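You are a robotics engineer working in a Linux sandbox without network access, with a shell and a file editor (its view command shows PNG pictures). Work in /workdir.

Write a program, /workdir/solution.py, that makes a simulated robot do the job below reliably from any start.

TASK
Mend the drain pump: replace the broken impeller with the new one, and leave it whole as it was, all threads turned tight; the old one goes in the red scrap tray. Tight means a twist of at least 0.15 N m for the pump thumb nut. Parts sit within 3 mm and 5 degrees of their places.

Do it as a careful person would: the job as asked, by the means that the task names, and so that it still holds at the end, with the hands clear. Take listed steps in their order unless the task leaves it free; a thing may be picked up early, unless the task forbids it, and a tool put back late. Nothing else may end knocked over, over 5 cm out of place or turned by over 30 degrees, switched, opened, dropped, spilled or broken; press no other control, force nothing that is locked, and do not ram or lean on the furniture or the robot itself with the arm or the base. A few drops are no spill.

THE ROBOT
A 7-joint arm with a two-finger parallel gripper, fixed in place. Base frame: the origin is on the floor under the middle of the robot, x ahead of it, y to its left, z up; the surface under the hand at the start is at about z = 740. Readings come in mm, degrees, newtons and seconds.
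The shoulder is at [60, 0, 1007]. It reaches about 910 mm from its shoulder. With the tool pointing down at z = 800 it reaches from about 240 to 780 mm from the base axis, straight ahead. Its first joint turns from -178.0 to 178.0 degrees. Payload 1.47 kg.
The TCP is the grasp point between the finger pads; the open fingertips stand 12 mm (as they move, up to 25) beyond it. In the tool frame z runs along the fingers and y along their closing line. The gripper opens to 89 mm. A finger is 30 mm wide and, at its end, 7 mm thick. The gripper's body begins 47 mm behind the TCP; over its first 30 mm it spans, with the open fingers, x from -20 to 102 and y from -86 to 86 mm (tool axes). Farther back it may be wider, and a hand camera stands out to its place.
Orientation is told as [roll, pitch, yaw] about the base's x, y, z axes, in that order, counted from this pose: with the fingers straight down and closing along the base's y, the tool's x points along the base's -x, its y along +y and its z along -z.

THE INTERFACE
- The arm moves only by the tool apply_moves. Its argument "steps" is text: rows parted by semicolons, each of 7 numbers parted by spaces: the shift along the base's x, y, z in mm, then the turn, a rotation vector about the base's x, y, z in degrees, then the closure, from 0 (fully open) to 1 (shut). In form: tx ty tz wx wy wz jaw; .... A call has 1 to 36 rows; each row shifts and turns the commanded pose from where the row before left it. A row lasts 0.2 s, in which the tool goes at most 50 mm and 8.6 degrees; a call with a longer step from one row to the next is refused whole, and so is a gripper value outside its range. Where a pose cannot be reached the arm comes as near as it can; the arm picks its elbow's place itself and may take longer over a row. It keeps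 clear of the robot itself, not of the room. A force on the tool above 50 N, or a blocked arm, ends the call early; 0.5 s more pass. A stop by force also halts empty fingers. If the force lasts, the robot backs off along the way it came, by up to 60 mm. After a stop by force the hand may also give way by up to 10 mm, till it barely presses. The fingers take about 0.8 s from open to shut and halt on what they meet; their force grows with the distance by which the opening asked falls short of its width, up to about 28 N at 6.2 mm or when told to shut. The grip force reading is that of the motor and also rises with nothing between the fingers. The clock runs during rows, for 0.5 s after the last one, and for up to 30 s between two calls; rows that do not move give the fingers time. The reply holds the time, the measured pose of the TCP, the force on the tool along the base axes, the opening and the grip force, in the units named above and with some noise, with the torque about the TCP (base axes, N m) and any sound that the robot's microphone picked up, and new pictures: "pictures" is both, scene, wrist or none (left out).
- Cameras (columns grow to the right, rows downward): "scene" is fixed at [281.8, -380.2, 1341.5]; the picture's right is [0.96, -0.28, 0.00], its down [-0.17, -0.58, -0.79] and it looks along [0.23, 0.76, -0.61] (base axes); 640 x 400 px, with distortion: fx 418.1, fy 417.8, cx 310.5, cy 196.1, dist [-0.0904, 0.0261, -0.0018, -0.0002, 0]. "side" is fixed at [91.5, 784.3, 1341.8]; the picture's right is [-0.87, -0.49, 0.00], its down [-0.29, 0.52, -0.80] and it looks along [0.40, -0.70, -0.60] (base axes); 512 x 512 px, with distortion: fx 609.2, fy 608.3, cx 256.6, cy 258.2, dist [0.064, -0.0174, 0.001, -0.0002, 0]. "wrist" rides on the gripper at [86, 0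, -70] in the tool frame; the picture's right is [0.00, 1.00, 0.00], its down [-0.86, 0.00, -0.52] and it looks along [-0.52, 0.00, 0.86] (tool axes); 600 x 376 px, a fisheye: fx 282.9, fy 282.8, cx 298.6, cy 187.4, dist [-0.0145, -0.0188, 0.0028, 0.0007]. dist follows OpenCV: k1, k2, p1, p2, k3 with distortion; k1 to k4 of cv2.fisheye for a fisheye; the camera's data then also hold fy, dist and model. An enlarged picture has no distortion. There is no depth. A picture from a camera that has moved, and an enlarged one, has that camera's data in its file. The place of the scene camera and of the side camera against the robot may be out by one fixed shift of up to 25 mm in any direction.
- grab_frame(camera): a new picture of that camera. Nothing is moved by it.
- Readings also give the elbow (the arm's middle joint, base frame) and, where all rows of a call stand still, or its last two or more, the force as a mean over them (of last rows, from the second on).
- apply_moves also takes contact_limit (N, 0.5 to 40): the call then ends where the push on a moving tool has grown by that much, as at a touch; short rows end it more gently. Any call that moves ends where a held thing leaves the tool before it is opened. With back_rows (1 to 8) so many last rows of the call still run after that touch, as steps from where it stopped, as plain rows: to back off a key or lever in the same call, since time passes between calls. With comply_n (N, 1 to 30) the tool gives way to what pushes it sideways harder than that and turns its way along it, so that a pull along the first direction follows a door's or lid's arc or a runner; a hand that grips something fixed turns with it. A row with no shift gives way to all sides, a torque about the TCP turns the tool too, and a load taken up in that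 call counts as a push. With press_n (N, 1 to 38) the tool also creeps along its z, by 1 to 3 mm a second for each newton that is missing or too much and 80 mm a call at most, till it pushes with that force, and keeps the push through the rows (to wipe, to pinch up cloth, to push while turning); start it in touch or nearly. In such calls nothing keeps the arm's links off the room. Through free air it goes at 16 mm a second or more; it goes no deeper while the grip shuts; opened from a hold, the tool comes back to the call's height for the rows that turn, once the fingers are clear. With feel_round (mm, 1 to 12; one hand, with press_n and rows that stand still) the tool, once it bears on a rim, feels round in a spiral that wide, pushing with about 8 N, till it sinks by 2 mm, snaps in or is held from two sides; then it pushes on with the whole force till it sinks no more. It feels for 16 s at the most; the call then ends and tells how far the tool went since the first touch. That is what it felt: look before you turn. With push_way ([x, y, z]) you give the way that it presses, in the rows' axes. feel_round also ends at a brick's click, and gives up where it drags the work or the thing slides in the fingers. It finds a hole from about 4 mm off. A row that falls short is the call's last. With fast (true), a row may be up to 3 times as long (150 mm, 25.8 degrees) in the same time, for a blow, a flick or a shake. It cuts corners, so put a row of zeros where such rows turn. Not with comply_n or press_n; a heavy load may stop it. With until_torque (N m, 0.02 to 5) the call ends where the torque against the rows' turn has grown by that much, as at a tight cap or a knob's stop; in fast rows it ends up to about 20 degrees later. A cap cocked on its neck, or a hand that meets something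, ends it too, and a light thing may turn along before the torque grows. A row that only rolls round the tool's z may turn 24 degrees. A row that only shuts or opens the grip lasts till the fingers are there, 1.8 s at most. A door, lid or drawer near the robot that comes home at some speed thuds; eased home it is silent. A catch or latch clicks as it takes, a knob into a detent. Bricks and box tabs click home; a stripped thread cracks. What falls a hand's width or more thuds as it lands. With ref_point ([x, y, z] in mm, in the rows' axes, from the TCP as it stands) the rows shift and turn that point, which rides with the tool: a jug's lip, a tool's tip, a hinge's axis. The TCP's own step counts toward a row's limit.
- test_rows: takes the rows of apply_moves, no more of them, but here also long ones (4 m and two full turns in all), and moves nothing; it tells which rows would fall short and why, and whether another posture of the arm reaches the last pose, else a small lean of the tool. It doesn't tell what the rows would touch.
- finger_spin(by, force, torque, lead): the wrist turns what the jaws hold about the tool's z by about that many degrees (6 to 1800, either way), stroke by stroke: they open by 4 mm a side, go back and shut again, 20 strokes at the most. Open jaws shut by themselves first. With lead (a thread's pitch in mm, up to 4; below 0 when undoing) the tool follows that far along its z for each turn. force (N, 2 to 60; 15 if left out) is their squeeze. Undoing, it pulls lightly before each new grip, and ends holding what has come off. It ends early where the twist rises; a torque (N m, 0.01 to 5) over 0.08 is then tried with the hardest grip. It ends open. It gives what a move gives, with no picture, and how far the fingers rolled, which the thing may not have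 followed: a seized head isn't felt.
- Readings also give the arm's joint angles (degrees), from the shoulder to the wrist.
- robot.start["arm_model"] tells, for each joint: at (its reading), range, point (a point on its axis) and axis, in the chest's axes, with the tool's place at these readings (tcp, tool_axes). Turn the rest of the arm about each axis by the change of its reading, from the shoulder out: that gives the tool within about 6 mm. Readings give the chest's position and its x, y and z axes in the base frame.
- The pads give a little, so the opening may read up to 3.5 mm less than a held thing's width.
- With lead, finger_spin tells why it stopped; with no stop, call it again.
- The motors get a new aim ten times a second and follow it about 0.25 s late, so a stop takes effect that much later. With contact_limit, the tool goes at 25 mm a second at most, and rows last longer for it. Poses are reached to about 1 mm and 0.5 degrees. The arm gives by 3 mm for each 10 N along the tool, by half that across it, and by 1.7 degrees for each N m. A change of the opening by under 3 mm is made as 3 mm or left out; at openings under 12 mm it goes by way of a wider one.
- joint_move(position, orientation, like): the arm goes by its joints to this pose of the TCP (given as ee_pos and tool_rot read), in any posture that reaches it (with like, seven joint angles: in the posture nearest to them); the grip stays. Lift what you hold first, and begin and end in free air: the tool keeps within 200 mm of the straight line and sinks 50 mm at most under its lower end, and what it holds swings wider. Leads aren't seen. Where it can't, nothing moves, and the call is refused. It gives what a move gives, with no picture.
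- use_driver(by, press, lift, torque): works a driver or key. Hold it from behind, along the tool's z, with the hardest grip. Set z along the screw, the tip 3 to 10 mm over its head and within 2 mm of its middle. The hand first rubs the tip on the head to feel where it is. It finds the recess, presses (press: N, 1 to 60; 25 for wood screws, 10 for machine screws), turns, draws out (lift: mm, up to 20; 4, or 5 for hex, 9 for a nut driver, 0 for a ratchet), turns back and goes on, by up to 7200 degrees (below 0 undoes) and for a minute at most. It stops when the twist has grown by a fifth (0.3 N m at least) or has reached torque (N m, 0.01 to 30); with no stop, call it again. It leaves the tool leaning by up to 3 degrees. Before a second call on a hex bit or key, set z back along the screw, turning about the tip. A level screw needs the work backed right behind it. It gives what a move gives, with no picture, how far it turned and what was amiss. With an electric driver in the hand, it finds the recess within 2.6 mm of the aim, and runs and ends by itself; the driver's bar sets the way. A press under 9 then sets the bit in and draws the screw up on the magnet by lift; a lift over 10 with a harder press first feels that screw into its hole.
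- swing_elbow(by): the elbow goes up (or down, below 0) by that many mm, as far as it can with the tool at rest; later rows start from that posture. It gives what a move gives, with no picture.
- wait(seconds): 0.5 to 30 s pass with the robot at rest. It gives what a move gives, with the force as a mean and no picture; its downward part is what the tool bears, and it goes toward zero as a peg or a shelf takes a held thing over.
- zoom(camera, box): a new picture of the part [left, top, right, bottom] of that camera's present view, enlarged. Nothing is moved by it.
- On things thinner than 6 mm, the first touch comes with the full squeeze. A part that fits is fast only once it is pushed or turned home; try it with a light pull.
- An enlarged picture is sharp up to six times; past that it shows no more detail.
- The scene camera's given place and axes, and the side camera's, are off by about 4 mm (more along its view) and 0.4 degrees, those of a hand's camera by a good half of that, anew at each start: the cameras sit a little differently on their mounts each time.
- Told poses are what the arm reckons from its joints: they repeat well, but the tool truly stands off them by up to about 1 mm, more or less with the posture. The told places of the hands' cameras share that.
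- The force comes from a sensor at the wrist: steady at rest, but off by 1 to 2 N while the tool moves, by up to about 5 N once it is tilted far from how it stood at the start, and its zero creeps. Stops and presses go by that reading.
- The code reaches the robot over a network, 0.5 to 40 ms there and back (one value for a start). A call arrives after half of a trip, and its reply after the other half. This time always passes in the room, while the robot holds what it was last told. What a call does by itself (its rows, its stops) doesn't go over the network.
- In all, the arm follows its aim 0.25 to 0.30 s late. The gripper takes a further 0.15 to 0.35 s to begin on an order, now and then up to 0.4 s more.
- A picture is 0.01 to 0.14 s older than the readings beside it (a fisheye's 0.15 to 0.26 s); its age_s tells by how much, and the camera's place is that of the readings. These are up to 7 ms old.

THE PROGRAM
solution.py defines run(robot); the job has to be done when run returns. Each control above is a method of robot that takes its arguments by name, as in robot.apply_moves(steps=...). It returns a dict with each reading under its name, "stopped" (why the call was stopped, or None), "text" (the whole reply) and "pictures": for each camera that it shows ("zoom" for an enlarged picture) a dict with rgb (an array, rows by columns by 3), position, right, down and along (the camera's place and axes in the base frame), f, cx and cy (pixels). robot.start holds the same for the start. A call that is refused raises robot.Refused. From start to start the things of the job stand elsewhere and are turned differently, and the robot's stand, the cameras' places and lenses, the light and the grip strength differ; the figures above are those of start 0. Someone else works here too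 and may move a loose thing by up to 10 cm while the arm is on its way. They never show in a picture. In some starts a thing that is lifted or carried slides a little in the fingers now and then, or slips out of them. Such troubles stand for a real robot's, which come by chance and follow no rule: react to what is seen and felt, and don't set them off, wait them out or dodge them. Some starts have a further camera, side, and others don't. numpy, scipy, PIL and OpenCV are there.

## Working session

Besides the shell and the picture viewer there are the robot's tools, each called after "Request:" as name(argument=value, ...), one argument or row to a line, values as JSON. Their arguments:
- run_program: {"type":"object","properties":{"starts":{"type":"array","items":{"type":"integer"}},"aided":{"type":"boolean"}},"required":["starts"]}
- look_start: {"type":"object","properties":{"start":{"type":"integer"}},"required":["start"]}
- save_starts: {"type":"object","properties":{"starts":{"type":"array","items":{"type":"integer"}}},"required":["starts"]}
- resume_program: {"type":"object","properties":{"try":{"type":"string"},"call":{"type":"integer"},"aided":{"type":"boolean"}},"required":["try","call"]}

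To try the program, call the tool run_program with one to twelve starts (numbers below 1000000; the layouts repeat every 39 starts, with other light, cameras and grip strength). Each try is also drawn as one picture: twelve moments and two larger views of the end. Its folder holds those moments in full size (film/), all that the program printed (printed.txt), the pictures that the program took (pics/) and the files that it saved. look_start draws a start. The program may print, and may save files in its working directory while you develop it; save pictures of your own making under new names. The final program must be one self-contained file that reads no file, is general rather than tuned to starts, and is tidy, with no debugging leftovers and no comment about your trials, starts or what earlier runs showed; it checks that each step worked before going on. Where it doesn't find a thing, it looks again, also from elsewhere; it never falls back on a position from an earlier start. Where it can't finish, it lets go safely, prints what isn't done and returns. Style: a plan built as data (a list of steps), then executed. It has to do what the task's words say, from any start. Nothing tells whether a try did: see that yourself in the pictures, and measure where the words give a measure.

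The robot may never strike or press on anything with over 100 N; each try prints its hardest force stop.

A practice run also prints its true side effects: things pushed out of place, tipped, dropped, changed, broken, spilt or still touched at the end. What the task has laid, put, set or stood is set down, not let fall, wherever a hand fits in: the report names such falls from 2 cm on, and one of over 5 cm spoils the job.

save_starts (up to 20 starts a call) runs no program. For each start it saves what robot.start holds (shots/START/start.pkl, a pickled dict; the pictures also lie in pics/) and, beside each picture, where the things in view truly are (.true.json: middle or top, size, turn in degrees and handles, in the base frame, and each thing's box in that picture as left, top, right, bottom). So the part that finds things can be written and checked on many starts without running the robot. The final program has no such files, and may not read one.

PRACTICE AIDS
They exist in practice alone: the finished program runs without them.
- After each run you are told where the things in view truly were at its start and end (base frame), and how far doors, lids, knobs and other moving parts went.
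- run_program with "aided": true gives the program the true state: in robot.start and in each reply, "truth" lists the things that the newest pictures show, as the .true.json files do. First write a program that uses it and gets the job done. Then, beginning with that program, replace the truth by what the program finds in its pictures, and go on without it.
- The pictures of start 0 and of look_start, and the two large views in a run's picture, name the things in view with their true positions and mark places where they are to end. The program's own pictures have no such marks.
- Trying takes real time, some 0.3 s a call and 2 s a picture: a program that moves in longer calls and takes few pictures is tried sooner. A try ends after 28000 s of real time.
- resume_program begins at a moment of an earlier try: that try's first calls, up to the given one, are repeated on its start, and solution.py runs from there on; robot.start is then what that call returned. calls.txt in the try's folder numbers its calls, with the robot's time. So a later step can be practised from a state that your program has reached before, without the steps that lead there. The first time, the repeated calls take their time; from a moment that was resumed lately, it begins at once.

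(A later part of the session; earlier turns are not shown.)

```bash
cd /workdir && cat src/h_job.py
```

```text
# ---------------------------------------------------------------- the job

SURVEYS = [[(450, -80, 1090), (450, 230, 1090), (440, 520, 1090)], [(480, 80, 1110), (470, 390, 1110), (400, 600, 1090)]]
BENCH_MIDDLE = (550, 250)
ON_TABLE = (5, 5, 0, 0, 0, 5)
ON_BENCH = (5, 5, 3, 0, 0, 5)
ON_PUMP = (0.5, 0.5, 4, 0, 0, 3)
IN_HAND = (1.5, 1, 3, 0.5, 3, 8)
MOUNT_FREEDOM = (3, 3, 3, 0.3, 0.3, 0.3)
GOOD_FIT, FAIR_FIT = 0.55, 0.45
CRUISE_HEIGHT = TABLE_Z + PUMP_TOP + 40
STROKE = 180.0
STROKE_LEAD = THREAD_PITCH * STROKE / 360
SNUG, TIGHT = 0.12, 0.18


class Job:
    def __init__(self, robot):
        self.arm, self.parts = Arm(robot), make_parts()
        self.bench = self.pump = self.held = self.grip = None
        self.surveys, self.overview = 0, []

    # ------------------------------------------------------------ what stands where

    def pump_solids(self, without=None):
        mounted = [part for part in self.parts.values() if part.mounted and part is not without]
        return MOTOR + [solid for part in mounted for solid in placed(part.solids, raised(part.seat, part.rest))]

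    def loose_parts(self, without=None):
        return [part for part in self.parts.values()
                if not part.mounted and part.pose is not None and part not in (without, self.held)]

    def held_pose(self):
        return self.arm.hand @ self.grip.pose

    def obstacles(self, without=None):
        """Points on everything that stands on the table."""
        return np.vstack([self.bench.tall_points(), moved(self.pump, PLATE_TOP), cloud(self.pump_solids(without), self.pump),
                          *[cloud(other.solids, other.pose) for other in self.loose_parts(without)]])

    def clearance(self, hand, grip, points):
        """How far the wrist and the hand, opened for the grip, keep from the points."""
        points = points[np.linalg.norm(points - hand[:3, 3], axis=1) < 380]
        solids = [*placed(grip.solids(), hand), *placed([WRIST], wrist_frame(hand))]
        return min(solid.distance(points).min(initial=100) for solid in solids)

    # ------------------------------------------------------------ getting about

    def travel(self, goal):
        """Take the empty hand up, across above the pump's height, and down."""
        height = max(CRUISE_HEIGHT, goal[2, 3])
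        if apart(self.arm.position, goal[:3, 3]) > 10 or length(turn_from(self.arm.hand, goal)) > 10:
            self.arm.rise_to(CRUISE_HEIGHT)
            self.arm.right_posture()
            if height > goal[2, 3] + 2:
                self.arm.go(raised(goal, height - goal[2, 3]), rest=0)
        self.arm.go(goal, rest=2)

    def passing_height(self, hand, points):
        """The TCP's height at which the hand and the held part pass over all that is, or may have been put, there."""
        part, pose = self.held, hand @ self.grip.pose
        tops = [TABLE_Z + TRAY_RIM, *points[apart(points, part.middle(pose)) < part.radius + 20, 2],
                *[TABLE_Z + other.height for other in self.loose_parts()
                  if apart(other.pose[:3, 3], pose[:3, 3]) < other.radius + part.radius + 120]]
        hand = raised(hand, min(max(tops), TABLE_Z + PUMP_TOP) + 10 - cloud(part.solids, pose)[:, 2].min())
        while hand[2, 3] < CRUISE_HEIGHT and self.clearance(hand, self.grip, points) < 12:
            hand = raised(hand, 8)
        return hand[2, 3]

    def carry(self, goal):
        """Take the held part to a pose of the hand, no higher than need be, since it could fall."""
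        points = self.obstacles()
        if self.passing_height(self.arm.aim, points) > self.arm.aim[2, 3] + 15:
            self.arm.feel_to(raised(self.arm.aim, 15), 10.0, 5.0)
        path = [self.arm.aim, *self.arm.path_to(goal, 20.0)]
        heights = ndimage.maximum_filter1d([self.passing_height(hand, points) for hand in path], 3)
        self.arm.go_through([*[raised(hand, height - hand[2, 3]) for hand, height in zip(path, heights)], goal])

    def viewpoint(self, place, aside=0):
        """A pose of the hand from which the camera looks down on a place."""
        way, points = outward(place), self.obstacles()
        for back, height in ((30, 180), (80, 200), (130, 230)):
            back = max(back, apart(place, SHOULDER) - 740)
            position = np.append(place[:2], TABLE_Z + height) - back * heading(way) + aside * heading(way + 90)
            hand = reachable(frame(position, easy_yaw(position), lean_out(position, 12 + back / 8)))
            if self.clearance(hand, Grip(np.eye(4), 60), points) > 20:
                break
        return hand

    # ------------------------------------------------------------ finding the pump

    def survey(self):
        """Take pictures of the whole bench from above; each time from other places."""
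        places = SURVEYS[self.surveys % len(SURVEYS)]
        self.arm.rise_to(places[0][2])
        self.arm.right_posture()
        self.overview = []
        for i, place in enumerate(places):
            for lean in (15, 38)[::-1 if i % 2 else 1]:
                self.arm.go(frame(place, -180, (0, -lean)), rest=2)
                self.overview.append(self.arm.look())
        self.surveys += 1

    def view_over(self, place):
        """The survey picture that shows a place from most nearly above."""
        views = [view for view in self.overview if view.shows(grid(place, 30, 30)).all()] or self.overview
        return min(views, key=lambda view: apart(view.camera()[:3, 3], place))

    def find_pump(self):
        cover = self.parts['cover']
        for _ in range(3):
            self.survey()
            self.bench = Bench(self.overview)
            places = spot(self.overview, cover, [*BENCH_MIDDLE, TABLE_Z + cover.seat[2, 3]], 600)[:2]
            fits = [search(self.view_over(place), self.pump_solids(), frame([*place[:2], TABLE_Z]), 8,
                           np.arange(0, 360, 5), ON_BENCH) for place in places]
            best = max(fits, key=lambda found: found.score, default=None)
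            if best and best.score > GOOD_FIT and self.bench.scrap_merit > 0.6:
                self.pump = frame([*best.pose[:2, 3], TABLE_Z], yaw_of(best.pose))
                self.bench.mark_tall(self.pump)
                return
        raise Trouble('the pump and the scrap tray were not found')

    def calibrate(self):
        """Look at the pump from four sides, to learn its pose and how the camera really sits on the hand."""
        solids = self.pump_solids()
        for _ in range(3):
            place, views = self.pump[:3, 3] + [0, 0, 190], []
            for wrist in (-120, -40, 40, 120):
                self.travel(frame(place, easy_yaw(place) + wrist))
                views.append(self.arm.look_at(cloud(solids, self.pump)))
            start = max((self.pump @ frame(yaw=flip) for flip in (0, 180)),
                        key=lambda pose: sum(is_red(view.colours_at(moved(pose, RED_BLOCK))[0]).sum() for view in views))
            start = search(views[1], solids, start, 10, np.arange(-6, 7, 3), ON_TABLE).pose
            found = fit(views, solids, start, ON_TABLE, (5, 4, 3, 2, 1.5, 1, 0.7, 0.5, 0.4, 0.4), MOUNT_FREEDOM)
            if found.score > 0.65:
                self.pump, self.arm.mount = found.pose, self.arm.mount + found.mount_change
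                return
            self.find_pump()
        raise Trouble('the pump could not be measured')

    def look_at_pump(self, points):
        """A picture of the motor; the parts on it and in the hand, which have some play, only screen it."""
        view = self.arm.look_at(points)
        view.screens += placed(self.pump_solids()[len(MOTOR):], self.pump)
        if self.held:
            view.screens += placed(self.held.solids, self.held_pose())
        return view

    def measure_pump(self):
        """Measure the pump's pose from where the hand is. Returns whether it was seen well."""
        view, freedom = self.look_at_pump(cloud(self.pump_solids(), self.pump)), (5, 5, 0.5, 0, 0, 5)
        start = frame([*self.pump[:2, 3], TABLE_Z], yaw_of(self.pump))
        found = fit([view], MOTOR, start, freedom)
        if found.score < 0.7:
            found = search(view, MOTOR, start, 12, np.arange(-8, 9, 2), freedom)
        if found.score > GOOD_FIT:
            self.pump = found.pose
        return found.score > GOOD_FIT

    def measure_stud(self, nut):
        """Correct the pump's pose by a close look at the stud under the held nut."""
        foot = self.pump @ frame((nut.seat[0, 3], 0, 0))
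        view = self.look_at_pump(cloud([rod(12, 95, 125)], foot))
        found = fit([view], [STUD], foot, (1, 1, 0, 0, 0, 0), (1, 0.6, 0.4, 0.4))
        if found.score > GOOD_FIT:
            self.pump = found.pose @ inverse(foot) @ self.pump

    def refind_pump(self):
        """Look for the pump about its last place, from farther off."""
        for side in (0, 60, -60):
            place = self.pump[:3, 3] + [0, 0, 250]
            self.travel(frame(place, easy_yaw(place) + side))
            found = search(self.arm.look(), self.pump_solids(), self.pump, 110, np.arange(-40, 41, 8), ON_TABLE)
            if found.score > GOOD_FIT:
                self.pump = found.pose
                return
        raise Trouble('the pump was lost from sight')

    # ------------------------------------------------------------ finding the parts

    def recognise(self, view, part, place):
        """Fit a part that stands upright near the place, turned any way."""
        yaws = np.arange(-part.period / 2, part.period / 2, 6) if part.period > 30 else [0]
        start = frame(place, 0 if part.pose is None else yaw_of(part.pose))
        return search(view, part.solids, start, 6, yaws, part.freedom(5))

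    def unclaimed(self, places, part):
        """The places, apart from those where another part is known to be."""
        poses = [(other, other.pose) for other in self.loose_parts(part)]
        poses += [(other, self.pump @ other.seat) for other in self.parts.values() if other.mounted]
        taken = [other.middle(pose) for other, pose in poses if other.tint is part.tint]
        return [place for place in places
                if apart(place, SHOULDER) < FARTHEST and all(length(place - other) > 25 for other in taken)]

    def upright_places(self, views, part, middle, span):
        places = self.unclaimed(spot(views, part, [*middle[:2], TABLE_Z + 2], span), part)
        return [place for place in places if self.bench.is_open(place)]

    def look_near(self, part, place):
        """Look for a loose part about a place, from up to three sides. Returns the pictures that show it, if any."""
        views, seeds, pump = [], [], placed(self.pump_solids(), self.pump)
        for aside in (0, -90, 90):
            self.travel(self.viewpoint(place, aside))
            views.append(self.arm.look_at(cloud([rod(140, 0, 0)], frame([*place[:2], TABLE_Z]))))
            views[-1].screens += pump
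            for candidate in self.upright_places(views[-1:], part, place, 140)[:2]:
                found = self.recognise(views[-1], part, candidate)
                if found.score > GOOD_FIT and not part.fallen:
                    part.pose = found.pose
                    return views[-1:]
                if found.score > GOOD_FIT and not seeds:
                    seeds.append(part.middle(found.pose))
        seeds += self.unclaimed(patches(views, part, self.bench, place, 160, range(10, 130, 12)), part)[:4]
        if apart(place, self.pump[:3, 3]) < 130 and part.radius > STUD_X:
            seeds += list(moved(self.pump, [(x, 0, 75) for x in (-STUD_X, STUD_X, 0)]))
        for seed in seeds:
            found = fit_any_way(views, part, seed, pump)
            if found.evidence() > 25 + 2.3 * part.radius:
                part.pose, part.fallen = found.pose, True
                self.travel(self.viewpoint(part.middle(part.pose), 30))
                if self.measure_part(part, views):
                    if tilt_of(part.pose) < 4:
                        part.pose, part.fallen = frame(part.pose[:3, 3], yaw_of(part.pose)), False
                    return views
        return None

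    def places_to_look(self, part):
        """Where the part was last seen, then where the survey pictures show something like it."""
        if part.pose is not None:
            yield part.pose[:3, 3]
        for attempt in range(3):
            if attempt or part.pose is not None:
                self.survey()
            places = self.upright_places(self.overview, part, BENCH_MIDDLE, 600)[:5]
            scores = [self.recognise(self.view_over(place), part, place).score for place in places]
            yield from [places[i] for i in np.argsort(scores)[::-1] if scores[i] > FAIR_FIT][:2]
            yield from self.unclaimed(patches(self.overview, part, self.bench, BENCH_MIDDLE, 600, [12]), part)[:3]

    def locate(self, part):
        """Find a loose part. Returns the pictures that show it."""
        for place in self.places_to_look(part):
            with suppress(Trouble):
                views = self.look_near(part, place)
                if views:
                    return views
        raise Trouble(f'the {part.name} was not found')

    def measure_part(self, part, views):
        """Measure a part once more, from close by. Returns whether it is still there."""
        if part.mounted:
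            if not self.measure_pump():
                self.refind_pump()
                return False
            part.pose = self.pump @ raised(part.seat, part.rest)
            return True
        view = self.arm.look_at(cloud([rod(part.radius + 5, -10, part.height + 5)], part.pose))
        view.screens += placed(self.pump_solids(), self.pump)
        solids = with_all_edges(part.solids) if part.fallen else part.solids
        freedom = part.freedom(5, 3 * part.fallen)
        found = search(view, solids, part.pose, 5, [0], freedom)
        if found.score < GOOD_FIT + 0.07 * part.fallen:
            return False
        both = fit([view, *views], solids, found.pose, freedom)
        part.pose = both.pose if part.fallen or both.score > 0.9 * found.score else found.pose
        return True

    def measure_grip(self):
        """Measure how the held part sits in the fingers, for it may have slid. Returns whether it was seen well."""
        part, pose = self.held, self.held_pose()
        view = self.arm.look_at(np.vstack([cloud(part.solids, raised(pose, by)) for by in (0, -10)]))
        freedom = IN_HAND if part.period > 30 else (*IN_HAND[:5], 0)
        foot = frame(self.grip.pose[:3, 3])
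        attitude = inverse(foot) @ self.grip.pose
        yaws = np.arange(-12, 13, 2) if freedom[5] else [0]
        found = max((search(view, placed(part.solids, attitude), raised(self.arm.hand @ foot, -slide), 4, yaws, freedom)
                     for slide in (0, 6)), key=lambda found: found.score)
        if found.score > GOOD_FIT:
            self.grip.pose = inverse(self.arm.hand) @ found.pose @ attitude
        return found.score > GOOD_FIT
< truncated lines 281-352 >
..., np.inf
        for cost, grip in options():
            if cost >= least:
                break
            if grip and cost + drawback(grip) < least:
                best, least = grip, cost + drawback(grip)
        if best is None:
            raise Trouble(f'the hand cannot get at the {part.name}')
        return best

    def pick(self, part):
        """Find the part, look at it once more from close by, and shut the fingers on it."""
        failed = []
        for _ in range(8):
            part.fallen |= len(failed) > 1 and not part.mounted
            if part.mounted:
                part.pose, views = self.pump @ raised(part.seat, part.rest), []
            else:
                views = self.locate(part)
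            self.grip = self.choose_grip(part, failed)
            way_out = self.grip.way_out(part)
            failed.append(self.grip.hand_at(part.pose))
            self.arm.open_to(self.grip.width + GAPE)
            with suppress(Trouble):
                self.travel(backed(failed[-1], way_out))
                if not self.measure_part(part, views):
                    continue
                hand = self.grip.hand_at(part.pose)
                self.arm.go(backed(hand, way_out - 6), 10.0)
                if self.arm.feel_to(hand, 5.0, 3.0) < 2.5 and self.arm.grip(self.grip.width, 6 if part.fallen else 2):
                    self.held, self.arm.width_held = part, self.arm.opening
                    self.grip.pose = inverse(self.arm.hand) @ part.pose
                    self.grip.pose[1, 3] = 0
                    return
                self.release(part)
        raise Trouble(f'the {part.name} could not be gripped')

    def release(self, part):
        """Open the fingers and draw them back off the part."""
        self.arm.open_to(self.grip.width + GAPE)
        self.held = None
        self.arm.feel_to(backed(self.arm.aim, self.grip.way_out(part)), 8.0, 5.0)

    def lift_off(self, part):
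        """Draw the held part up off its studs or shaft."""
        start = self.arm.position[2]
        if 'impeller' in part.name:
            if not self.arm.bear(1, 42, lambda: self.arm.position[2] > start + 4 and self.arm.force[2] > -4):
                raise Trouble(f'the {part.name} does not come off')
        clear = self.grip.hand_at(raised(self.pump @ part.seat, part.entry + 4))
        for _ in range(3):
            if self.arm.position[2] > clear[2, 3] - 2 or self.arm.feel_to(clear, 10.0, 3.0) < 2:
                part.mounted = False
                return
        raise Trouble(f'the {part.name} sticks on the pump')

    def resting_hand(self, place, yaw):
        """The pose, at this yaw, in which the hand sets the held part on a place, as upright as it can."""
        hand = frame(yaw=yaw) @ self.grip.standing_lean()
        pose = hand @ self.grip.pose
        lowest = min(cloud(self.held.solids, pose)[:, 2].min(), cloud(fingers(self.grip.width), hand)[:, 2].min())
        return frame(place - np.append(self.held.middle(pose)[:2], lowest)) @ hand

    def free_yaw(self, place, points):
        """A yaw at which the hand has room and reach to set the held part on a place, or None."""
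        first = easy_yaw(place) if tilt_of(self.grip.pose) > 10 else yaw_of(self.home(self.held, self.grip))
        for yaw in first + np.array([0, 30, -30, 60, -60, 90, -90, 120, -120]):
            hand = self.resting_hand(place, yaw)
            if abs(wrist_turn(hand)) < 125 and spare_reach(hand) > 0 and self.clearance(hand, self.grip, points) > 14:
                return yaw
        return None

    def parking_spot(self, refused):
        """A place and a yaw for the held part on the bare table, close by and clear of the table's edge.

        A part held askew will be taken anew with the hand turned another way, so it gets more room."""
        part, bench, points = self.held, self.bench, self.obstacles()
        cells, room, inland = (field[::3, ::3] for field in (bench.cells, bench.room - part.radius, bench.inland))
        for other in self.loose_parts():
            room = np.minimum(room, apart(cells, other.pose[:3, 3]) - part.radius - other.radius - 5)
        for place in refused:
            room = np.minimum(room, apart(cells, place) - part.radius - 60)
        away, from_pump = apart(cells, SHOULDER), apart(cells, self.pump[:3, 3])
        cost = apart(cells, self.arm.position) + 8 * (25 - room).clip(0) + 2 * (100 - inland).clip(0)
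        if tilt_of(self.grip.pose) > 4:
            cost += 4 * (190 - from_pump).clip(0)
        if tilt_of(self.grip.standing_lean() @ self.grip.pose) > 20:
            cost += 6 * ((260 - from_pump).clip(0) + (70 - room).clip(0) + (120 - inland).clip(0) + (away - 640).clip(0))
        usable = (room > 4) & (away > 330) & (away < 705) & (from_pump > 125 + part.radius / 2)
        for place in cells[usable][np.argsort(cost[usable])][::2]:
            yaw = self.free_yaw(place, points)
            if yaw is not None:
                return place, yaw
        raise Trouble(f'there is no room to put the {part.name} down')

    def set_down(self, place, yaw):
        """Lower the held part and let it go. Returns False, still holding it, if something is in the way."""
        part = self.held
        self.measure_grip()
        for _ in range(2):
            if self.arm.feel_to(raised(self.resting_hand(place, yaw), -5), 3.5) < 5 + 8:
                pose = self.held_pose()
                part.fallen = part.fallen or tilt_of(pose) > 4
                part.pose = pose if part.fallen else frame([*pose[:2, 3], place[2]], yaw_of(pose))
                self.release(part)
                return True
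        return False

    def park(self):
        """Put the held part on the table. Returns whether it is known to stand upright."""
        part, refused = self.held, []
        for _ in range(4):
            place, yaw = self.parking_spot(refused)
            self.carry(raised(self.resting_hand(place, yaw), 24))
            if self.set_down(place, yaw):
                if part.fallen:
                    self.locate(part)
                return not part.fallen
            refused.append(place)
        raise Trouble(f'the {part.name} could not be put down')

    def scrap(self):
        """Put the held part in the middle of the scrap tray. Returns whether it is then seen in there."""
        part, middle = self.held, self.bench.scrap_tray[:3, 3] + [0, 0, TRAY_FLOOR]
        yaw = self.free_yaw(middle, self.obstacles())
        yaw = easy_yaw(middle) if yaw is None else yaw
        self.carry(raised(self.resting_hand(middle, yaw), 24))
        view = self.arm.look()
        view.screens += placed(part.solids, self.held_pose())
        rgb, seen = view.colours_at(grid(middle, 30, 2.0))
        if not (is_red(rgb)[seen].sum() >= 0.6 * seen.sum() and self.set_down(middle, yaw)):
            self.park()
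        return self.is_scrapped(part)

    def set_on(self, part):
        """Lower the held part over its studs or shaft, aiming by pictures of both. Returns whether it went on."""
        def over_seat(height):
            return raised(self.home(part, self.grip), height)

        def is_on():
            return self.arm.position[2] < over_seat(part.loose + 1.5)[2, 3]

        self.carry(over_seat(part.entry + 10))
        for _ in range(5):
            if not (self.measure_grip() and self.measure_pump()):
                return False
            if part.solids is NUT:
                self.measure_stud(part)
            if gap(self.arm.hand, over_seat(part.entry + 10)) < 4:
                self.arm.go(over_seat(part.entry + 3), 5.0)
                self.arm.feel_to(over_seat(-2), 5.0, 1.5)
                if not is_on():
                    self.arm.feel_round()
                if is_on():
                    return True
                self.arm.feel_to(raised(self.arm.aim, over_seat(part.entry + 4)[2, 3] - self.arm.aim[2, 3]), 10.0)
            self.arm.go(over_seat(part.entry + 10), 10.0, rest=2)
        return False

    def mount(self):
        """Put the held part on the pump, pressing an impeller till it snaps. Returns whether it is then seen there."""
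        def has_snapped():
            return 'snap' in self.arm.sounds

        part, self.arm.sounds = self.held, ''
        if tilt_of(self.grip.pose) > 4 or abs(wrist_turn(self.home(part, self.grip))) > 150:
            self.park()
            return False
        if not self.set_on(part):
            self.park()
            self.refind_pump()
            return False
        fast = 'impeller' not in part.name or has_snapped() or self.arm.bear(-1, 42, has_snapped)
        part.pose = self.held_pose()
        self.release(part)
        return self.sits_on_pump(part) and fast and part.rest == part.loose

    def moving(self, part, action):
        """Pick a part and do something with it, till that has worked. If it slips out of the fingers, find it again."""
        for _ in range(12):
            try:
                self.pick(part)
                if part.mounted:
                    self.lift_off(part)
                if action():
                    return
            except Dropped:
                print(f'The {part.name} slipped out of the fingers.')
                part.pose, part.mounted, part.fallen = self.held_pose(), False, True
                self.release(part)
                if apart(part.pose[:3, 3], (self.pump @ part.seat)[:3, 3]) < 70:
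                    self.sits_on_pump(part)
        raise Trouble(f'the {part.name} could not be brought to its place')

    # ------------------------------------------------------------ the threads

    def take_nut(self, nut, wrist):
        """Grip a nut on its stud, with the wrist turned to begin a stroke."""
        def hand():
            place = (self.pump @ nut.seat)[:3, 3] + [0, 0, nut.hold + nut.rest]
            return frame(place, easy_yaw(place) + wrist)

        self.grip = usual_grips(nut)[0]
        if length(self.arm.position - hand()[:3, 3]) < 6:
            self.arm.open_to(self.grip.width + 9)
            self.arm.roll(wrist - wrist_turn(self.arm.aim))
            self.arm.resume_aim()
            self.arm.go(hand(), rest=0)
            if self.arm.grip(self.grip.width):
                return
            self.release(nut)
        for _ in range(4):
            self.arm.open_to(self.grip.width + GAPE)
            self.travel(raised(hand(), 28))
            if self.measure_part(nut, []):
                self.arm.go(raised(hand(), 20), 10.0)
                if self.arm.feel_to(hand(), 5.0, 3.0) < 2.5 and self.arm.grip(self.grip.width):
                    return
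                self.release(nut)
        raise Trouble(f'the {nut.name} could not be gripped on its stud')

    def comes_away(self):
        """Try the held thing with a light pull, and set it back."""
        start = self.arm.position[2]
        self.arm.shift([0, 0, 2.5], stride=1.5, rest=2)
        loose = self.arm.position[2] - start > 1.3
        self.arm.shift([0, 0, -2.5], stride=1.5)
        return loose

    def unscrew(self, name):
        nut = self.parts[name]
        for _ in range(24):
            self.take_nut(nut, -STROKE / 2)
            self.arm.roll(STROKE, STROKE_LEAD)
            nut.rest = min(nut.rest + STROKE_LEAD, THREAD_LENGTH)
            if nut.rest == THREAD_LENGTH and self.comes_away():
                self.release(nut)
                return
        raise Trouble(f'the {name} does not come off its thread')

    def screw_down(self, name):
        nut = self.parts[name]
        for _ in range(24):
            self.take_nut(nut, STROKE / 2)
            self.arm.shift([0, 0, -0.7])
            snug = self.arm.roll(-STROKE, -STROKE_LEAD, until_torque=SNUG)
            nut.rest = max(nut.rest - STROKE_LEAD, 0)
            if snug and nut.rest < 1:
                self.release(nut)
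                nut.rest = 0
                return
        raise Trouble(f'the {name} does not draw down')

    def tighten(self, name):
        """Turn the nut as hard as the fingers can, then test that it withstands the twist."""
        nut = self.parts[name]
        for _ in range(8):
            self.take_nut(nut, STROKE / 2)
            self.arm.roll(-STROKE / 2)
            if self.arm.holds_twist(TIGHT):
                self.release(nut)
                return
        raise Trouble(f'the {name} does not get tight')

    # ------------------------------------------------------------ the plan's steps

    def fetch(self, name):
        """Find a part and, if the hand can only reach it leaning, stand it nearer."""
        part = self.parts[name]
        self.locate(part)
        if tilt_of(self.choose_grip(part).pose) > 4:
            self.moving(part, self.park)

    def take_off(self, name):
        self.moving(self.parts[name], self.park)

    def throw_out(self, name):
        self.moving(self.parts[name], self.scrap)

    def put_on(self, name):
        self.moving(self.parts[name], self.mount)

    def leave(self):
        """Put down what is still held, and take the hand clear."""
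        if self.held and not self.held.mounted:
            with suppress(Trouble, Dropped):
                self.park()
        if self.held:
            with suppress(Dropped):
                self.arm.feel_to(raised(self.arm.aim, TABLE_Z - self.arm.position[2]), 3.5)
            self.release(self.held)
        self.arm.open_to(self.arm.opening + 12)
        self.arm.rise_to(TABLE_Z + 250)


PLAN = [
    ('find the pump', Job.find_pump),
    ('measure the pump', Job.calibrate),
    ('bring the new impeller within reach', Job.fetch, 'new impeller'),
    ('undo the first nut', Job.unscrew, 'first nut'),
    ('take the first nut off', Job.take_off, 'first nut'),
    ('undo the second nut', Job.unscrew, 'second nut'),
    ('take the second nut off', Job.take_off, 'second nut'),
    ('take the cover off', Job.take_off, 'cover'),
    ('take the housing off', Job.take_off, 'housing'),
    ('put the old impeller in the scrap tray', Job.throw_out, 'old impeller'),
    ('press the new impeller on', Job.put_on, 'new impeller'),
    ('put the housing on', Job.put_on, 'housing'),
    ('put the cover on', Job.put_on, 'cover'),
    ('put the first nut on', Job.put_on, 'first nut'),
    ('screw the first nut down', Job.screw_down, 'first nut'),
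    ('put the second nut on', Job.put_on, 'second nut'),
    ('screw the second nut down', Job.screw_down, 'second nut'),
    ('tighten the first nut', Job.tighten, 'first nut'),
    ('tighten the second nut', Job.tighten, 'second nut'),
]


def run(robot):
    job = Job(robot)
    for i, (_, step, *arguments) in enumerate(PLAN):
        try:
            step(job, *arguments)
        except (Trouble, Dropped, robot.Refused) as trouble:
            print(f'Stopped: {trouble}. Not done: ' + '; '.join(item[0] for item in PLAN[i:]) + '.')
            break
    else:
        print('The pump is mended.')
    with suppress(Trouble, Dropped, robot.Refused):
        job.leave()
```

```bash
cd /workdir && sed -n 275,360p src/h_job.py; cat dev/build.sh dev/inj.sh dev/ed.py dev/hooks.py; ls dev tries 2>/dev/null | head -100
```

```text
        yaws = np.arange(-12, 13, 2) if freedom[5] else [0]
        found = max((search(view, placed(part.solids, attitude), raised(self.arm.hand @ foot, -slide), 4, yaws, freedom)
                     for slide in (0, 6)), key=lambda found: found.score)
        if found.score > GOOD_FIT:
            self.grip.pose = inverse(self.arm.hand) @ found.pose @ attitude
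        return found.score > GOOD_FIT

    def sits_on_pump(self, part):
        """Look whether the part is on its studs or shaft, from other sides too if need be, and note how high."""
        for side in (None, -50, 50):
            seat = self.pump @ part.seat
            if side or apart(self.arm.position, seat[:3, 3]) > 30:
                self.travel(frame(seat[:3, 3] + [0, 0, part.hold + 45], easy_yaw(seat[:3, 3]) + (side or 0)))
            view = self.arm.look_at(np.vstack([cloud(part.solids, raised(seat, by)) for by in (-5, 15)]))
            view.screens += placed(self.pump_solids(part), self.pump)
            yaws = np.arange(0, part.period, 6) if 'impeller' in part.name else [0]
            found = max((search(view, part.solids, raised(seat, by), 2, yaws, ON_PUMP) for by in (0, 6)),
                        key=lambda found: found.score)
            height = found.pose[2, 3] - seat[2, 3]
            if found.score > GOOD_FIT and apart(found.pose[:3, 3], seat[:3, 3]) < 4 and height < part.entry - 3:
                part.mounted, part.fallen = True, False
                part.rest = part.loose if height < part.loose + 3 else height
                if 'impeller' in part.name:
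                    part.seat = part.seat @ frame(yaw=yaw_of(found.pose) - yaw_of(seat))
                return True
        part.mounted, part.fallen = False, True
        return False

    def find_scrap_tray(self):
        """Measure the scrap tray from above, searching the bench if it has gone."""
        for _ in range(3):
            place = self.bench.scrap_tray[:3, 3]
            self.travel(self.viewpoint(place))
            cells = grid(place + [0, 0, 8], 190, 2.0)
            rgb, seen = self.arm.look().colours_at(cells)
            tray, merit = find_square(cells, is_red(rgb) & seen, SCRAP_TRAY)
            if merit > 0.6:
                self.bench.scrap_tray = raised(tray, -8)
                return
            self.survey()
            self.bench.scrap_tray = Bench(self.overview).scrap_tray
        raise Trouble('the scrap tray was not found')

    def is_scrapped(self, part):
        self.locate(part)
        self.find_scrap_tray()
        return within(self.bench.scrap_tray, SCRAP_TRAY - 30, part.middle(part.pose))

    # ------------------------------------------------------------ taking and leaving

    def home(self, part, grip):
        """The hand's pose, the easiest for the wrist, in which the part is home on the pump."""
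        hands = [grip.hand_at(self.pump @ part.seat @ frame(yaw=yaw)) for yaw in part.seatings]
        return min(hands, key=lambda hand: abs(wrist_turn(hand) - 10))

    def choose_grip(self, part, failed=()):
        """The usual grip where the hand has room and reach for it, else the best leaning one."""
        points, rims = self.obstacles(part), self.bench.rim_points()

        def drawback(grip):
            hand = grip.hand_at(part.pose)
            tries = sum(apart(hand[:3, 3], other[:3, 3]) < 15 and abs(wrap(yaw_of(hand) - yaw_of(other), 180)) < 25
                        for other in failed)
            room = self.clearance(hand, grip, points)
            if abs(wrist_turn(hand)) > 155 or (not part.mounted and min(spare_reach(hand), room) < 2):
                return np.inf
            cramped = 3 * max(0, 15 - room) + 12 * np.clip(6 - self.clearance(hand, grip, rims), 0, 12)
            awkward = 0.3 * max(0, abs(wrist_turn(self.home(part, grip))) - 120) * (tilt_of(grip.pose) < 4)
            return abs(wrist_turn(hand)) / 10 + 30 * tries + cramped + awkward

        def options():
            if tilt_of(part.pose) < 18:
                yield from ((-100, grip) for grip in usual_grips(part))
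            if not part.mounted:
                yield 0, None
                yield from sorted(leaning_grips(part), key=lambda option: option[0])

        best, least = None, np.inf
        for cost, grip in options():
            if cost >= least:
                break
            if grip and cost + drawback(grip) < least:
                best, least = grip, cost + drawback(grip)
        if best is None:
            raise Trouble(f'the hand cannot get at the {part.name}')
        return best
#!/bin/bash
cd /workdir; cat src/*.py > solution.py
[ "$1" = final ] || cat dev/hooks.py $1 >> solution.py
python3 -m py_compile solution.py && wc -l solution.py
#!/bin/bash
cd /workdir; python3 -c "import sys; open('/tmp/inj.py','w').write(open('dev/inject.py').read().replace('@PLAN@',sys.argv[1]))" "$1"; dev/build.sh /tmp/inj.py
def sub(f, a, b, n=1):
    f='/workdir/'+f; s=open(f).read(); assert s.count(a)>=1, (f,a); assert n==0 or s.count(a)==n, (f,a,s.count(a)); open(f,'w').write(s.replace(a,b))
def between(f, a, b, new):
    f='/workdir/'+f; s=open(f).read(); i=s.index(a); j=s.index(b,i) if b else len(s); open(f,'w').write(s[:i]+new+s[j:])
g='src/h_job.py'; p='src/g_grips.py'; b='src/b_solids.py'; c='src/c_parts.py'; d='src/d_vision.py'; f='src/f_bench.py'; a='src/a_head.py'; e='src/e_arm.py'


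# ======== development hooks (not part of the final program)
import pickle as _pk, json as _js, time as _tm, traceback as _tb
_n = [0]; _truth = {}; _log = open('log.txt', 'w')
def note(*a): print(*a, file=_log); _log.flush()
class _Spy:
    def __init__(s, r): s._r = r; s.start = r.start; s.Refused = r.Refused; s.last = r.start; s._keep(r.start)
    def _keep(s, rep):
        for t in rep.get('truth') or []:
            if 'centre' in t and 'nut' not in t['name']: _truth[t['name']] = t
    def __getattr__(s, name):
        def call(**kw):
            rep = getattr(s._r, name)(**kw); s._keep(rep)
            if name in ('grab_frame', 'zoom'):
                for cam, pic in rep['pictures'].items():
                    d = {k: v for k, v in pic.items() if k != 'rgb'}
                    d.update(jpg=cv2.imencode('.jpg', pic['rgb'][:, :, ::-1], [1, 97, cv2.IMWRITE_JPEG_SAMPLING_FACTOR, cv2.IMWRITE_JPEG_SAMPLING_FACTOR_444])[1], ee_pos=s.last['ee_pos'], tool_rot=s.last['tool_rot'], opening=s.last['opening'], truth=rep.get('truth'), mount=_arm[0].mount if _arm else np.zeros(6))
                    _pk.dump(d, open('v%03d.pkl' % _n[0], 'wb')); note('  PIC v%03d' % _n[0], cam, ' '.join('%s(%d,%d,%d y%d t%d)' % (t['name'].replace('pump ', '').replace('thumb ', '')[:3], *t['centre'], t['yaw'], t['tilt']) for t in rep.get('truth') or [] if 'centre' in t and ('pump' in t['name'] or 'impeller' in t['name']))); _n[0] += 1
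            else:
                s.last = rep
                extra = [l for l in rep['text'].split('\n') if not l.startswith(('time', 'ee_pos', 'tool_rot', 'contact_f', 'wrist_t', 'opening', 'finger_f', 'joint', 'elbow', 'chest', 'mean force'))]
                R = np.array([r.split() for r in kw['steps'].split(';')], float) if 'steps' in kw else None
                what = '%dx %s j%.2f' % (len(R), np.round(R[:, :6].sum(0), 1).tolist(), R[-1, 6]) if R is not None else name
                note('  t%.1f' % rep['time'], what, {k: v for k, v in kw.items() if k != 'steps'} or '', '->', rep['ee_pos'], rep['tool_rot'], 'F', rep.get('mean force', rep['contact_force']), 'T', rep['wrist_torque'], 'op', rep['opening'], 'j', [round(x) for x in rep['joint angles']], [e[:60] for e in extra] or '')
            return rep
        return call
_arm = []
_init = Arm.__init__
def _spy_init(s, robot): _init(s, robot); _arm.append(s)
Arm.__init__ = _spy_init
_run = run
def run(robot):
    try: _run(_Spy(robot))
    except Exception: print(_tb.format_exc()[-900:])
    finally: _js.dump(_truth, open('truth.json', 'w')); _log.close()
def _wrap_fit():
    global search
    real = search
    def search(view, solids, pose, *a):
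        r = real(view, solids, pose, *a); y, l = yaw_and_lean(r.pose)
        note('    search n=%d' % len(solids), np.round(r.pose[:3, 3], 2), round(y, 2), np.round(l, 2), 'score %.2f' % r.score); return r
_wrap_fit()
def _trace(name):
    real = getattr(Job, name)
    def f(s, *a, **k):
        note('#', name, [getattr(x, 'name', x) for x in a if isinstance(x, (str, Part))])
        r = real(s, *a, **k)
        if name in ('measure_pump', 'measure_stud', 'calibrate', 'find_pump'): note('    PUMP', np.round(s.pump[:3, 3], 2), round(yaw_of(s.pump), 2), r, np.round(s.arm.mount, 2) if name == 'calibrate' else '')
        if name in ('measure_grip', 'pick'): y, l = yaw_and_lean(s.grip.pose); note('    GRIP', np.round(s.grip.pose[:3, 3], 2), round(y, 2), np.round(l, 2), r)
        if name in ('set_on', 'set_down', 'sits_on_pump', 'is_scrapped'): note('    ->', name, r)
        return r
    setattr(Job, name, f); return real, f
_map = dict(_trace(n) for n in 'find_pump calibrate measure_pump measure_stud refind_pump look_near measure_grip pick lift_off set_down scrap set_on unscrew screw_down tighten take_off throw_out put_on release survey sits_on_pump carry find_scrap_tray is_scrapped'.split())
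PLAN = [(t, _map.get(f, f), *a) for t, f, *a in PLAN]
np.set_printoptions(suppress=True)
_cb = fit
def fit(views, solids, pose, *a):
    r = _cb(views, solids, pose, *a)
    import sys
    if sys._getframe(1).f_code.co_name not in ('<genexpr>', '<listcomp>', 'search', 'refined'): note('    fit n=%d views=%d' % (len(solids), len(views)), np.round(r.pose[:3, 3], 2), round(yaw_of(r.pose), 2), 'score %.2f' % r.score)
    return r
_faw = fit_any_way
def fit_any_way(views, part, middle, others):
    t = _tm.time(); r = _faw(views, part, middle, others)
    note('    ANYWAY', part.name, np.round(middle), '->', np.round(part.middle(r.pose), 1), 'tilt %.0f az %.0f score %.2f ev %.0f' % (tilt_of(r.pose), bearing(r.pose[:3, 2]), r.score, r.evidence())); return r
_cg = Job.choose_grip
def _choose(s, part, failed=()):
    t = _tm.time(); g = _cg(s, part, failed); h = g.hand_at(part.pose)
    if tilt_of(g.pose) > 1: note('    CHOSEN w', g.width, 'tilt0 %.0f' % tilt_of(part.pose), 'hand tilt %.0f wrist %.0f' % (tilt_of(h), wrist_turn(h)), 'after %.0f' % tilt_of(g.standing_lean() @ g.pose), np.round(g.pose[:3, 3], 1), '(%.0fs)' % (_tm.time() - t))
    return g
Job.choose_grip = _choose
_lo = Job.look_near
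def _look(s, part, place):
    _pk.dump(dict(pump=s.pump, parts={k: (p.mounted, p.rest, p.pose, p.fallen) for k, p in s.parts.items()}, part=part.name, place=place), open('s%03d.pkl' % _n[0], 'wb')); return _lo(s, part, place)
Job.look_near = _look
dev:
base.py
base2.py
brief.py
build.sh
ed.py
ev.py
evs.sh
fk.py
geo.py
hooks.py
inj.sh
inject.py
lib.py
mont.py
moves.py
nuts.py
pk.py
stats.py
t1.py
t2.py
t3.py
t4.py
t5.py
t6.py
tail.py
x1.py
x_arm.py
x_feel.py
x_tight.py
```

```bash
cd /workdir && cat dev/lib.py dev/fk.py dev/ev.py dev/evs.sh; cat /tmp/t6.py; cat dev/stats.py; ls
```

```text
import pickle, numpy as np, cv2, sys, glob, json, os, time
for f in sorted(glob.glob('/workdir/src/*.py')): exec(compile(open(f).read(), f, 'exec'))
def load(f):
    d = pickle.load(open(f, 'rb'))
    if 'jpg' in d: d['rgb'] = np.ascontiguousarray(cv2.imdecode(d['jpg'], 1)[:, :, ::-1])
    return d
def hand_of(d):
    h = frame(d['ee_pos']); h[:3, :3] = Rotation.from_euler('xyz', d['tool_rot'], degrees=True).as_matrix(); return h
def view(f, mount=None):
    d = load(f)
    return View(d, d.get('mount', np.zeros(6)) if mount is None else mount, placed([*fingers(d['opening']), CAMERA_BRACKET], hand_of(d)))
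def bgr(v): return np.ascontiguousarray(v.rgb[:, :, ::-1])
def draw(view, solids, pose, im=None, scale=1., col=(0,255,0), reach=0.5):
    if im is None: im=cv2.resize(bgr(view),None,fx=scale,fy=scale,interpolation=cv2.INTER_CUBIC)
    pts,n,g=view.edges_of(solids,pose)
    if len(pts)<1: return im
    px=view.project(moved(pose,pts)); off,st=view.match(px,n,g,reach)
    for p,o,s,gg in zip(px,off,st,g):
        ok=abs(o*gg)<0.45 and s>0.2
        cv2.circle(im,tuple(np.round(((p+.5)*scale-.5)*16).astype(int)),16,col if ok else (255,0,255),-1,cv2.LINE_AA,4)
    return im
def label(im, t): cv2.putText(im, t, (4, 14), 0, .45, (0, 255, 255), 1); return im
def sheet(ims,cols,out='/workdir/view/a.jpg',size=None):
    if size: ims=[cv2.resize(i,None,fx=size/max(i.shape[:2]),fy=size/max(i.shape[:2]),interpolation=cv2.INTER_AREA) for i in ims]
    H=max(i.shape[0] for i in ims); W=max(i.shape[1] for i in ims)
    ims=[cv2.copyMakeBorder(i,0,H-i.shape[0],0,W-i.shape[1],0) for i in ims]
    while len(ims)%cols: ims.append(np.zeros_like(ims[0]))
    cv2.imwrite(out,np.vstack([np.hstack(ims[i:i+cols]) for i in range(0,len(ims),cols)]),[1,90])
def state(run, n):
    d='/workdir/runs/'+run; s=pickle.load(open(d+'/s%03d.pkl'%n,'rb'))
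    j=Job.__new__(Job); j.parts=make_parts(); j.held=None; j.pump=s['pump']
    for k,(m,r,po,fa) in s['parts'].items(): q=j.parts[k]; q.mounted,q.rest,q.pose,q.fallen=m,r,po,fa
    j.bench=Bench([view(d+'/v%03d.pkl'%i) for i in range(6)]); j.bench.mark_tall(j.pump)
    vs=[view(d+'/v%03d.pkl'%i) for i in range(n,n+3)]
    for v in vs: v.screens+=placed(j.pump_solids(),j.pump)
    return j,j.parts[s['part']],s['place'],vs
import pickle,numpy as np
from scipy.spatial.transform import Rotation as R
_m=pickle.load(open('/workdir/shots/0/start.pkl','rb'))['arm_model']
def fk(q):
    T=np.eye(4); pts=[]; axs=[]
    for i in range(7):
        p=np.array(_m['point'][i]); a=np.array(_m['axis'][i])
        pts.append(T[:3,:3]@p+T[:3,3]+[0,0,1007]); axs.append(T[:3,:3]@a)
        S=np.eye(4); S[:3,:3]=R.from_rotvec(a*(q[i]-_m['at'][i]),degrees=True).as_matrix(); S[:3,3]=p-S[:3,:3]@p; T=T@S
    return np.array(pts),np.array(axs),T[:3,:3]@np.array(_m['tcp'])+T[:3,3]+[0,0,1007]
import sys,re
# ev.py RUN key [nth] [max]: events after the nth INJECT of a part
run,key=sys.argv[1:3]; nth=int(sys.argv[3]) if len(sys.argv)>3 else 0; mx=int(sys.argv[4]) if len(sys.argv)>4 else 40
L=open(f'/workdir/runs/{run}/log.txt').read().split('\n')
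idx=[i for i,l in enumerate(L) if l.startswith('INJECT') and key in l]
i0=idx[nth]; tag={'nut':'nut','cover':'cov','housing':'hou','old':'bro','new':'new'}[[k for k in ('nut','cover','housing','old','new') if k in key][0]]
last=None; out=[]; cur=''
for n,l in enumerate(L[i0:],i0+1):
    s=None
    if l.startswith('INJECT'):
        if n>i0+1: break
        s=l
    elif 'PIC' in l:
        t=' '.join(m for m in re.findall(r'\w+\([^)]*\)',l) if m.startswith(tag) and not (tag=='nut' and ',850 ' in m))
        cur+=' '+l.split()[1]
        if t!=last and t: s='TRUE '+t; last=t
    elif re.match(r'# (take_off|put_on|throw_out|unscrew|screw_down)',l): out.append(f'{n} {cur} {l}'); break
    elif l.startswith('#'): cur+=' #'+l.split()[1]
    elif re.search('ANYWAY|CHOSEN|->  ?s|GRIP',l) and not l.startswith('  t'): s=re.sub(' +',' ',l)
    elif l.startswith('  t') and re.search(r"\['",l): s='   !'+l[l.rindex("['"):][:90]
    if s: out.append((f'{n}{cur} | ' if cur else '    ')+s); cur=''
print('\n'.join(o[:210] for o in out[:mx]))
#!/bin/bash
python3 /workdir/dev/ev.py "$1" "$2" ${3:-0} 400 | grep -E "INJECT|TRUE|CHOSEN|left the|out of reach|leant" | sed -E 's/^.*\| +//; s/nut\([0-9]+,[0-9]+,750 y-?[0-9]+ t0\) //; s/CHOSEN//; s/ \[.*//; s/hand tilt/h/; s/TRUE ...//' | tr '\n' ';' | tr -s ' ' | cut -c1-${4:-900}; echo
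exec(open('/workdir/dev/lib.py').read())
def show(j,p,pose):
    p.pose=pose; p.mounted=False; t=time.time()
    try: g=j.choose_grip(p)
    except Trouble as e: print(p.name,'tilt',round(tilt_of(pose)),e); return
    h=g.hand_at(pose)
    print(p.name,'r',round(apart(pose[:3,3],SHOULDER)),'tilt',round(tilt_of(pose)),'w',g.width,'lean',round(tilt_of(h)),'wrist',round(wrist_turn(h)),'after',round(tilt_of(g.standing_lean()@g.pose)),'room %.0f rims %.0f'%(j.clearance(h,g,j.obstacles(p)),j.clearance(h,g,j.bench.rim_points())),'own %.1f'%j.clearance(h,g,cloud(p.solids,pose)),'%.1fs'%(time.time()-t))
def P(p,m,t,az,spin=0): return frame(m,az)@frame(yaw=spin,lean=(0,t))@frame((0,0,-p.height/2))
j,p,_,_=state('027_start83',14); show(j,p,P(p,[400.5,417,751.7],91,163)); print(np.round(j.bench.parts_tray[:3,3]),yaw_of(j.bench.parts_tray))
j,p,_,_=state('027_start85',14); show(j,p,P(p,[407.6,286,758.8],92,-20))
j,p,_,_=state('027_start84',17); show(j,p,P(p,[658.2,306.1,753.3],69,139))
j,p,_,vs=state('027_start84',158); r=fit_any_way(vs,p,np.array([675,195,762.]),placed(j.pump_solids(),j.pump)); show(j,p,r.pose)
j,p,_,_=state('026_start109',16)
for r in (-200,-100,0,10,20): show(j,p,frame(np.array([575,689,744])+r*heading(53),26.7))
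import sys,re,glob,numpy as np
for d in sorted(glob.glob('runs/'+sys.argv[1]+'_*')):
    L=open(d+'/log.txt').read().split('\n'); out=[]; part=''; g0=None; F=0; ff=[]; last=''; stage=''
    for i,l in enumerate(L):
        if l.startswith('# pick'): part=l[9:-2].replace(' impeller','').replace(' nut','')
        if l.startswith('# ') and l.split()[1] in('pick','lift_off','set_down','set_on','scrap','unscrew','screw_down','tighten'): stage=l.split()[1]
        m=re.match(r'\s+GRIP \[(.*?)\] (\S+) \[(.*?)\] (\w+)',l)
        if m:
            g=np.array([*m[1].split(),m[2],*m[3].split()],float)
            if m[4]=='None': g0=g
            elif m[4]=='False': out.append('%s:GRIPFAIL'%part)
            else:
                e=g-g0; e[3]=(e[3]+180)%360-180
                if np.abs(e[:3]).max()>2 or np.abs(e[4:]).max()>2.5: out.append('%s:slide%s'%(part,np.round(e,0).astype(int).tolist()))
                g0=g
        if 'held thing' in l or re.search(r'j1.00.*op [01]\.\d',l): out.append('%s:DROP(%s z%s%s L%d)'%(part,stage,re.search(r'-> \[.*?, .*?, (\d+)',l)[1],' thud' if 'thud' in l else '',i))
        if 'feel_round' in l: out.append(part+':feel')
        if 'heard: snap' in l or 'heard: pop' in l: out.append(('snap' if 'snap' in l else 'pop')+re.search(r'F \[.*?, .*?, (-?\d+)',last)[1])
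        elif 'heard' in l and 'held thing' not in l: out.append('HEARD'+l[l.index('heard'):][5:14]+'L%d'%i)
        if l.startswith('# refind'): out.append('REFIND')
        if l.startswith('# survey') and i>30: out.append('SURVEY')
        if 'PUMP' in l and 'False' in l: out.append('PUMPFAIL')
        if '-> set_on False' in l: out.append(part+':SETFAIL')
        if '-> set_down False' in l: out.append(part+':DOWNFAIL')
        if '-> sits_on_pump False' in l: out.append(part+':NOTSEEN')
        if '-> is_scrapped False' in l: out.append('NOTSCRAPPED')
        if 'joint_move' in l: out.append('POSTURE')
        if 'finger_spin' in l: out.append('T' if 'rose to' in l else 't?')
        if l.startswith('  t'): last=l
    print(d[5:],' '.join(out).replace(', ',','))
__pycache__
dev
pics
runs
shots
solution.py
src
src_v1
src_v2
start0
view
```

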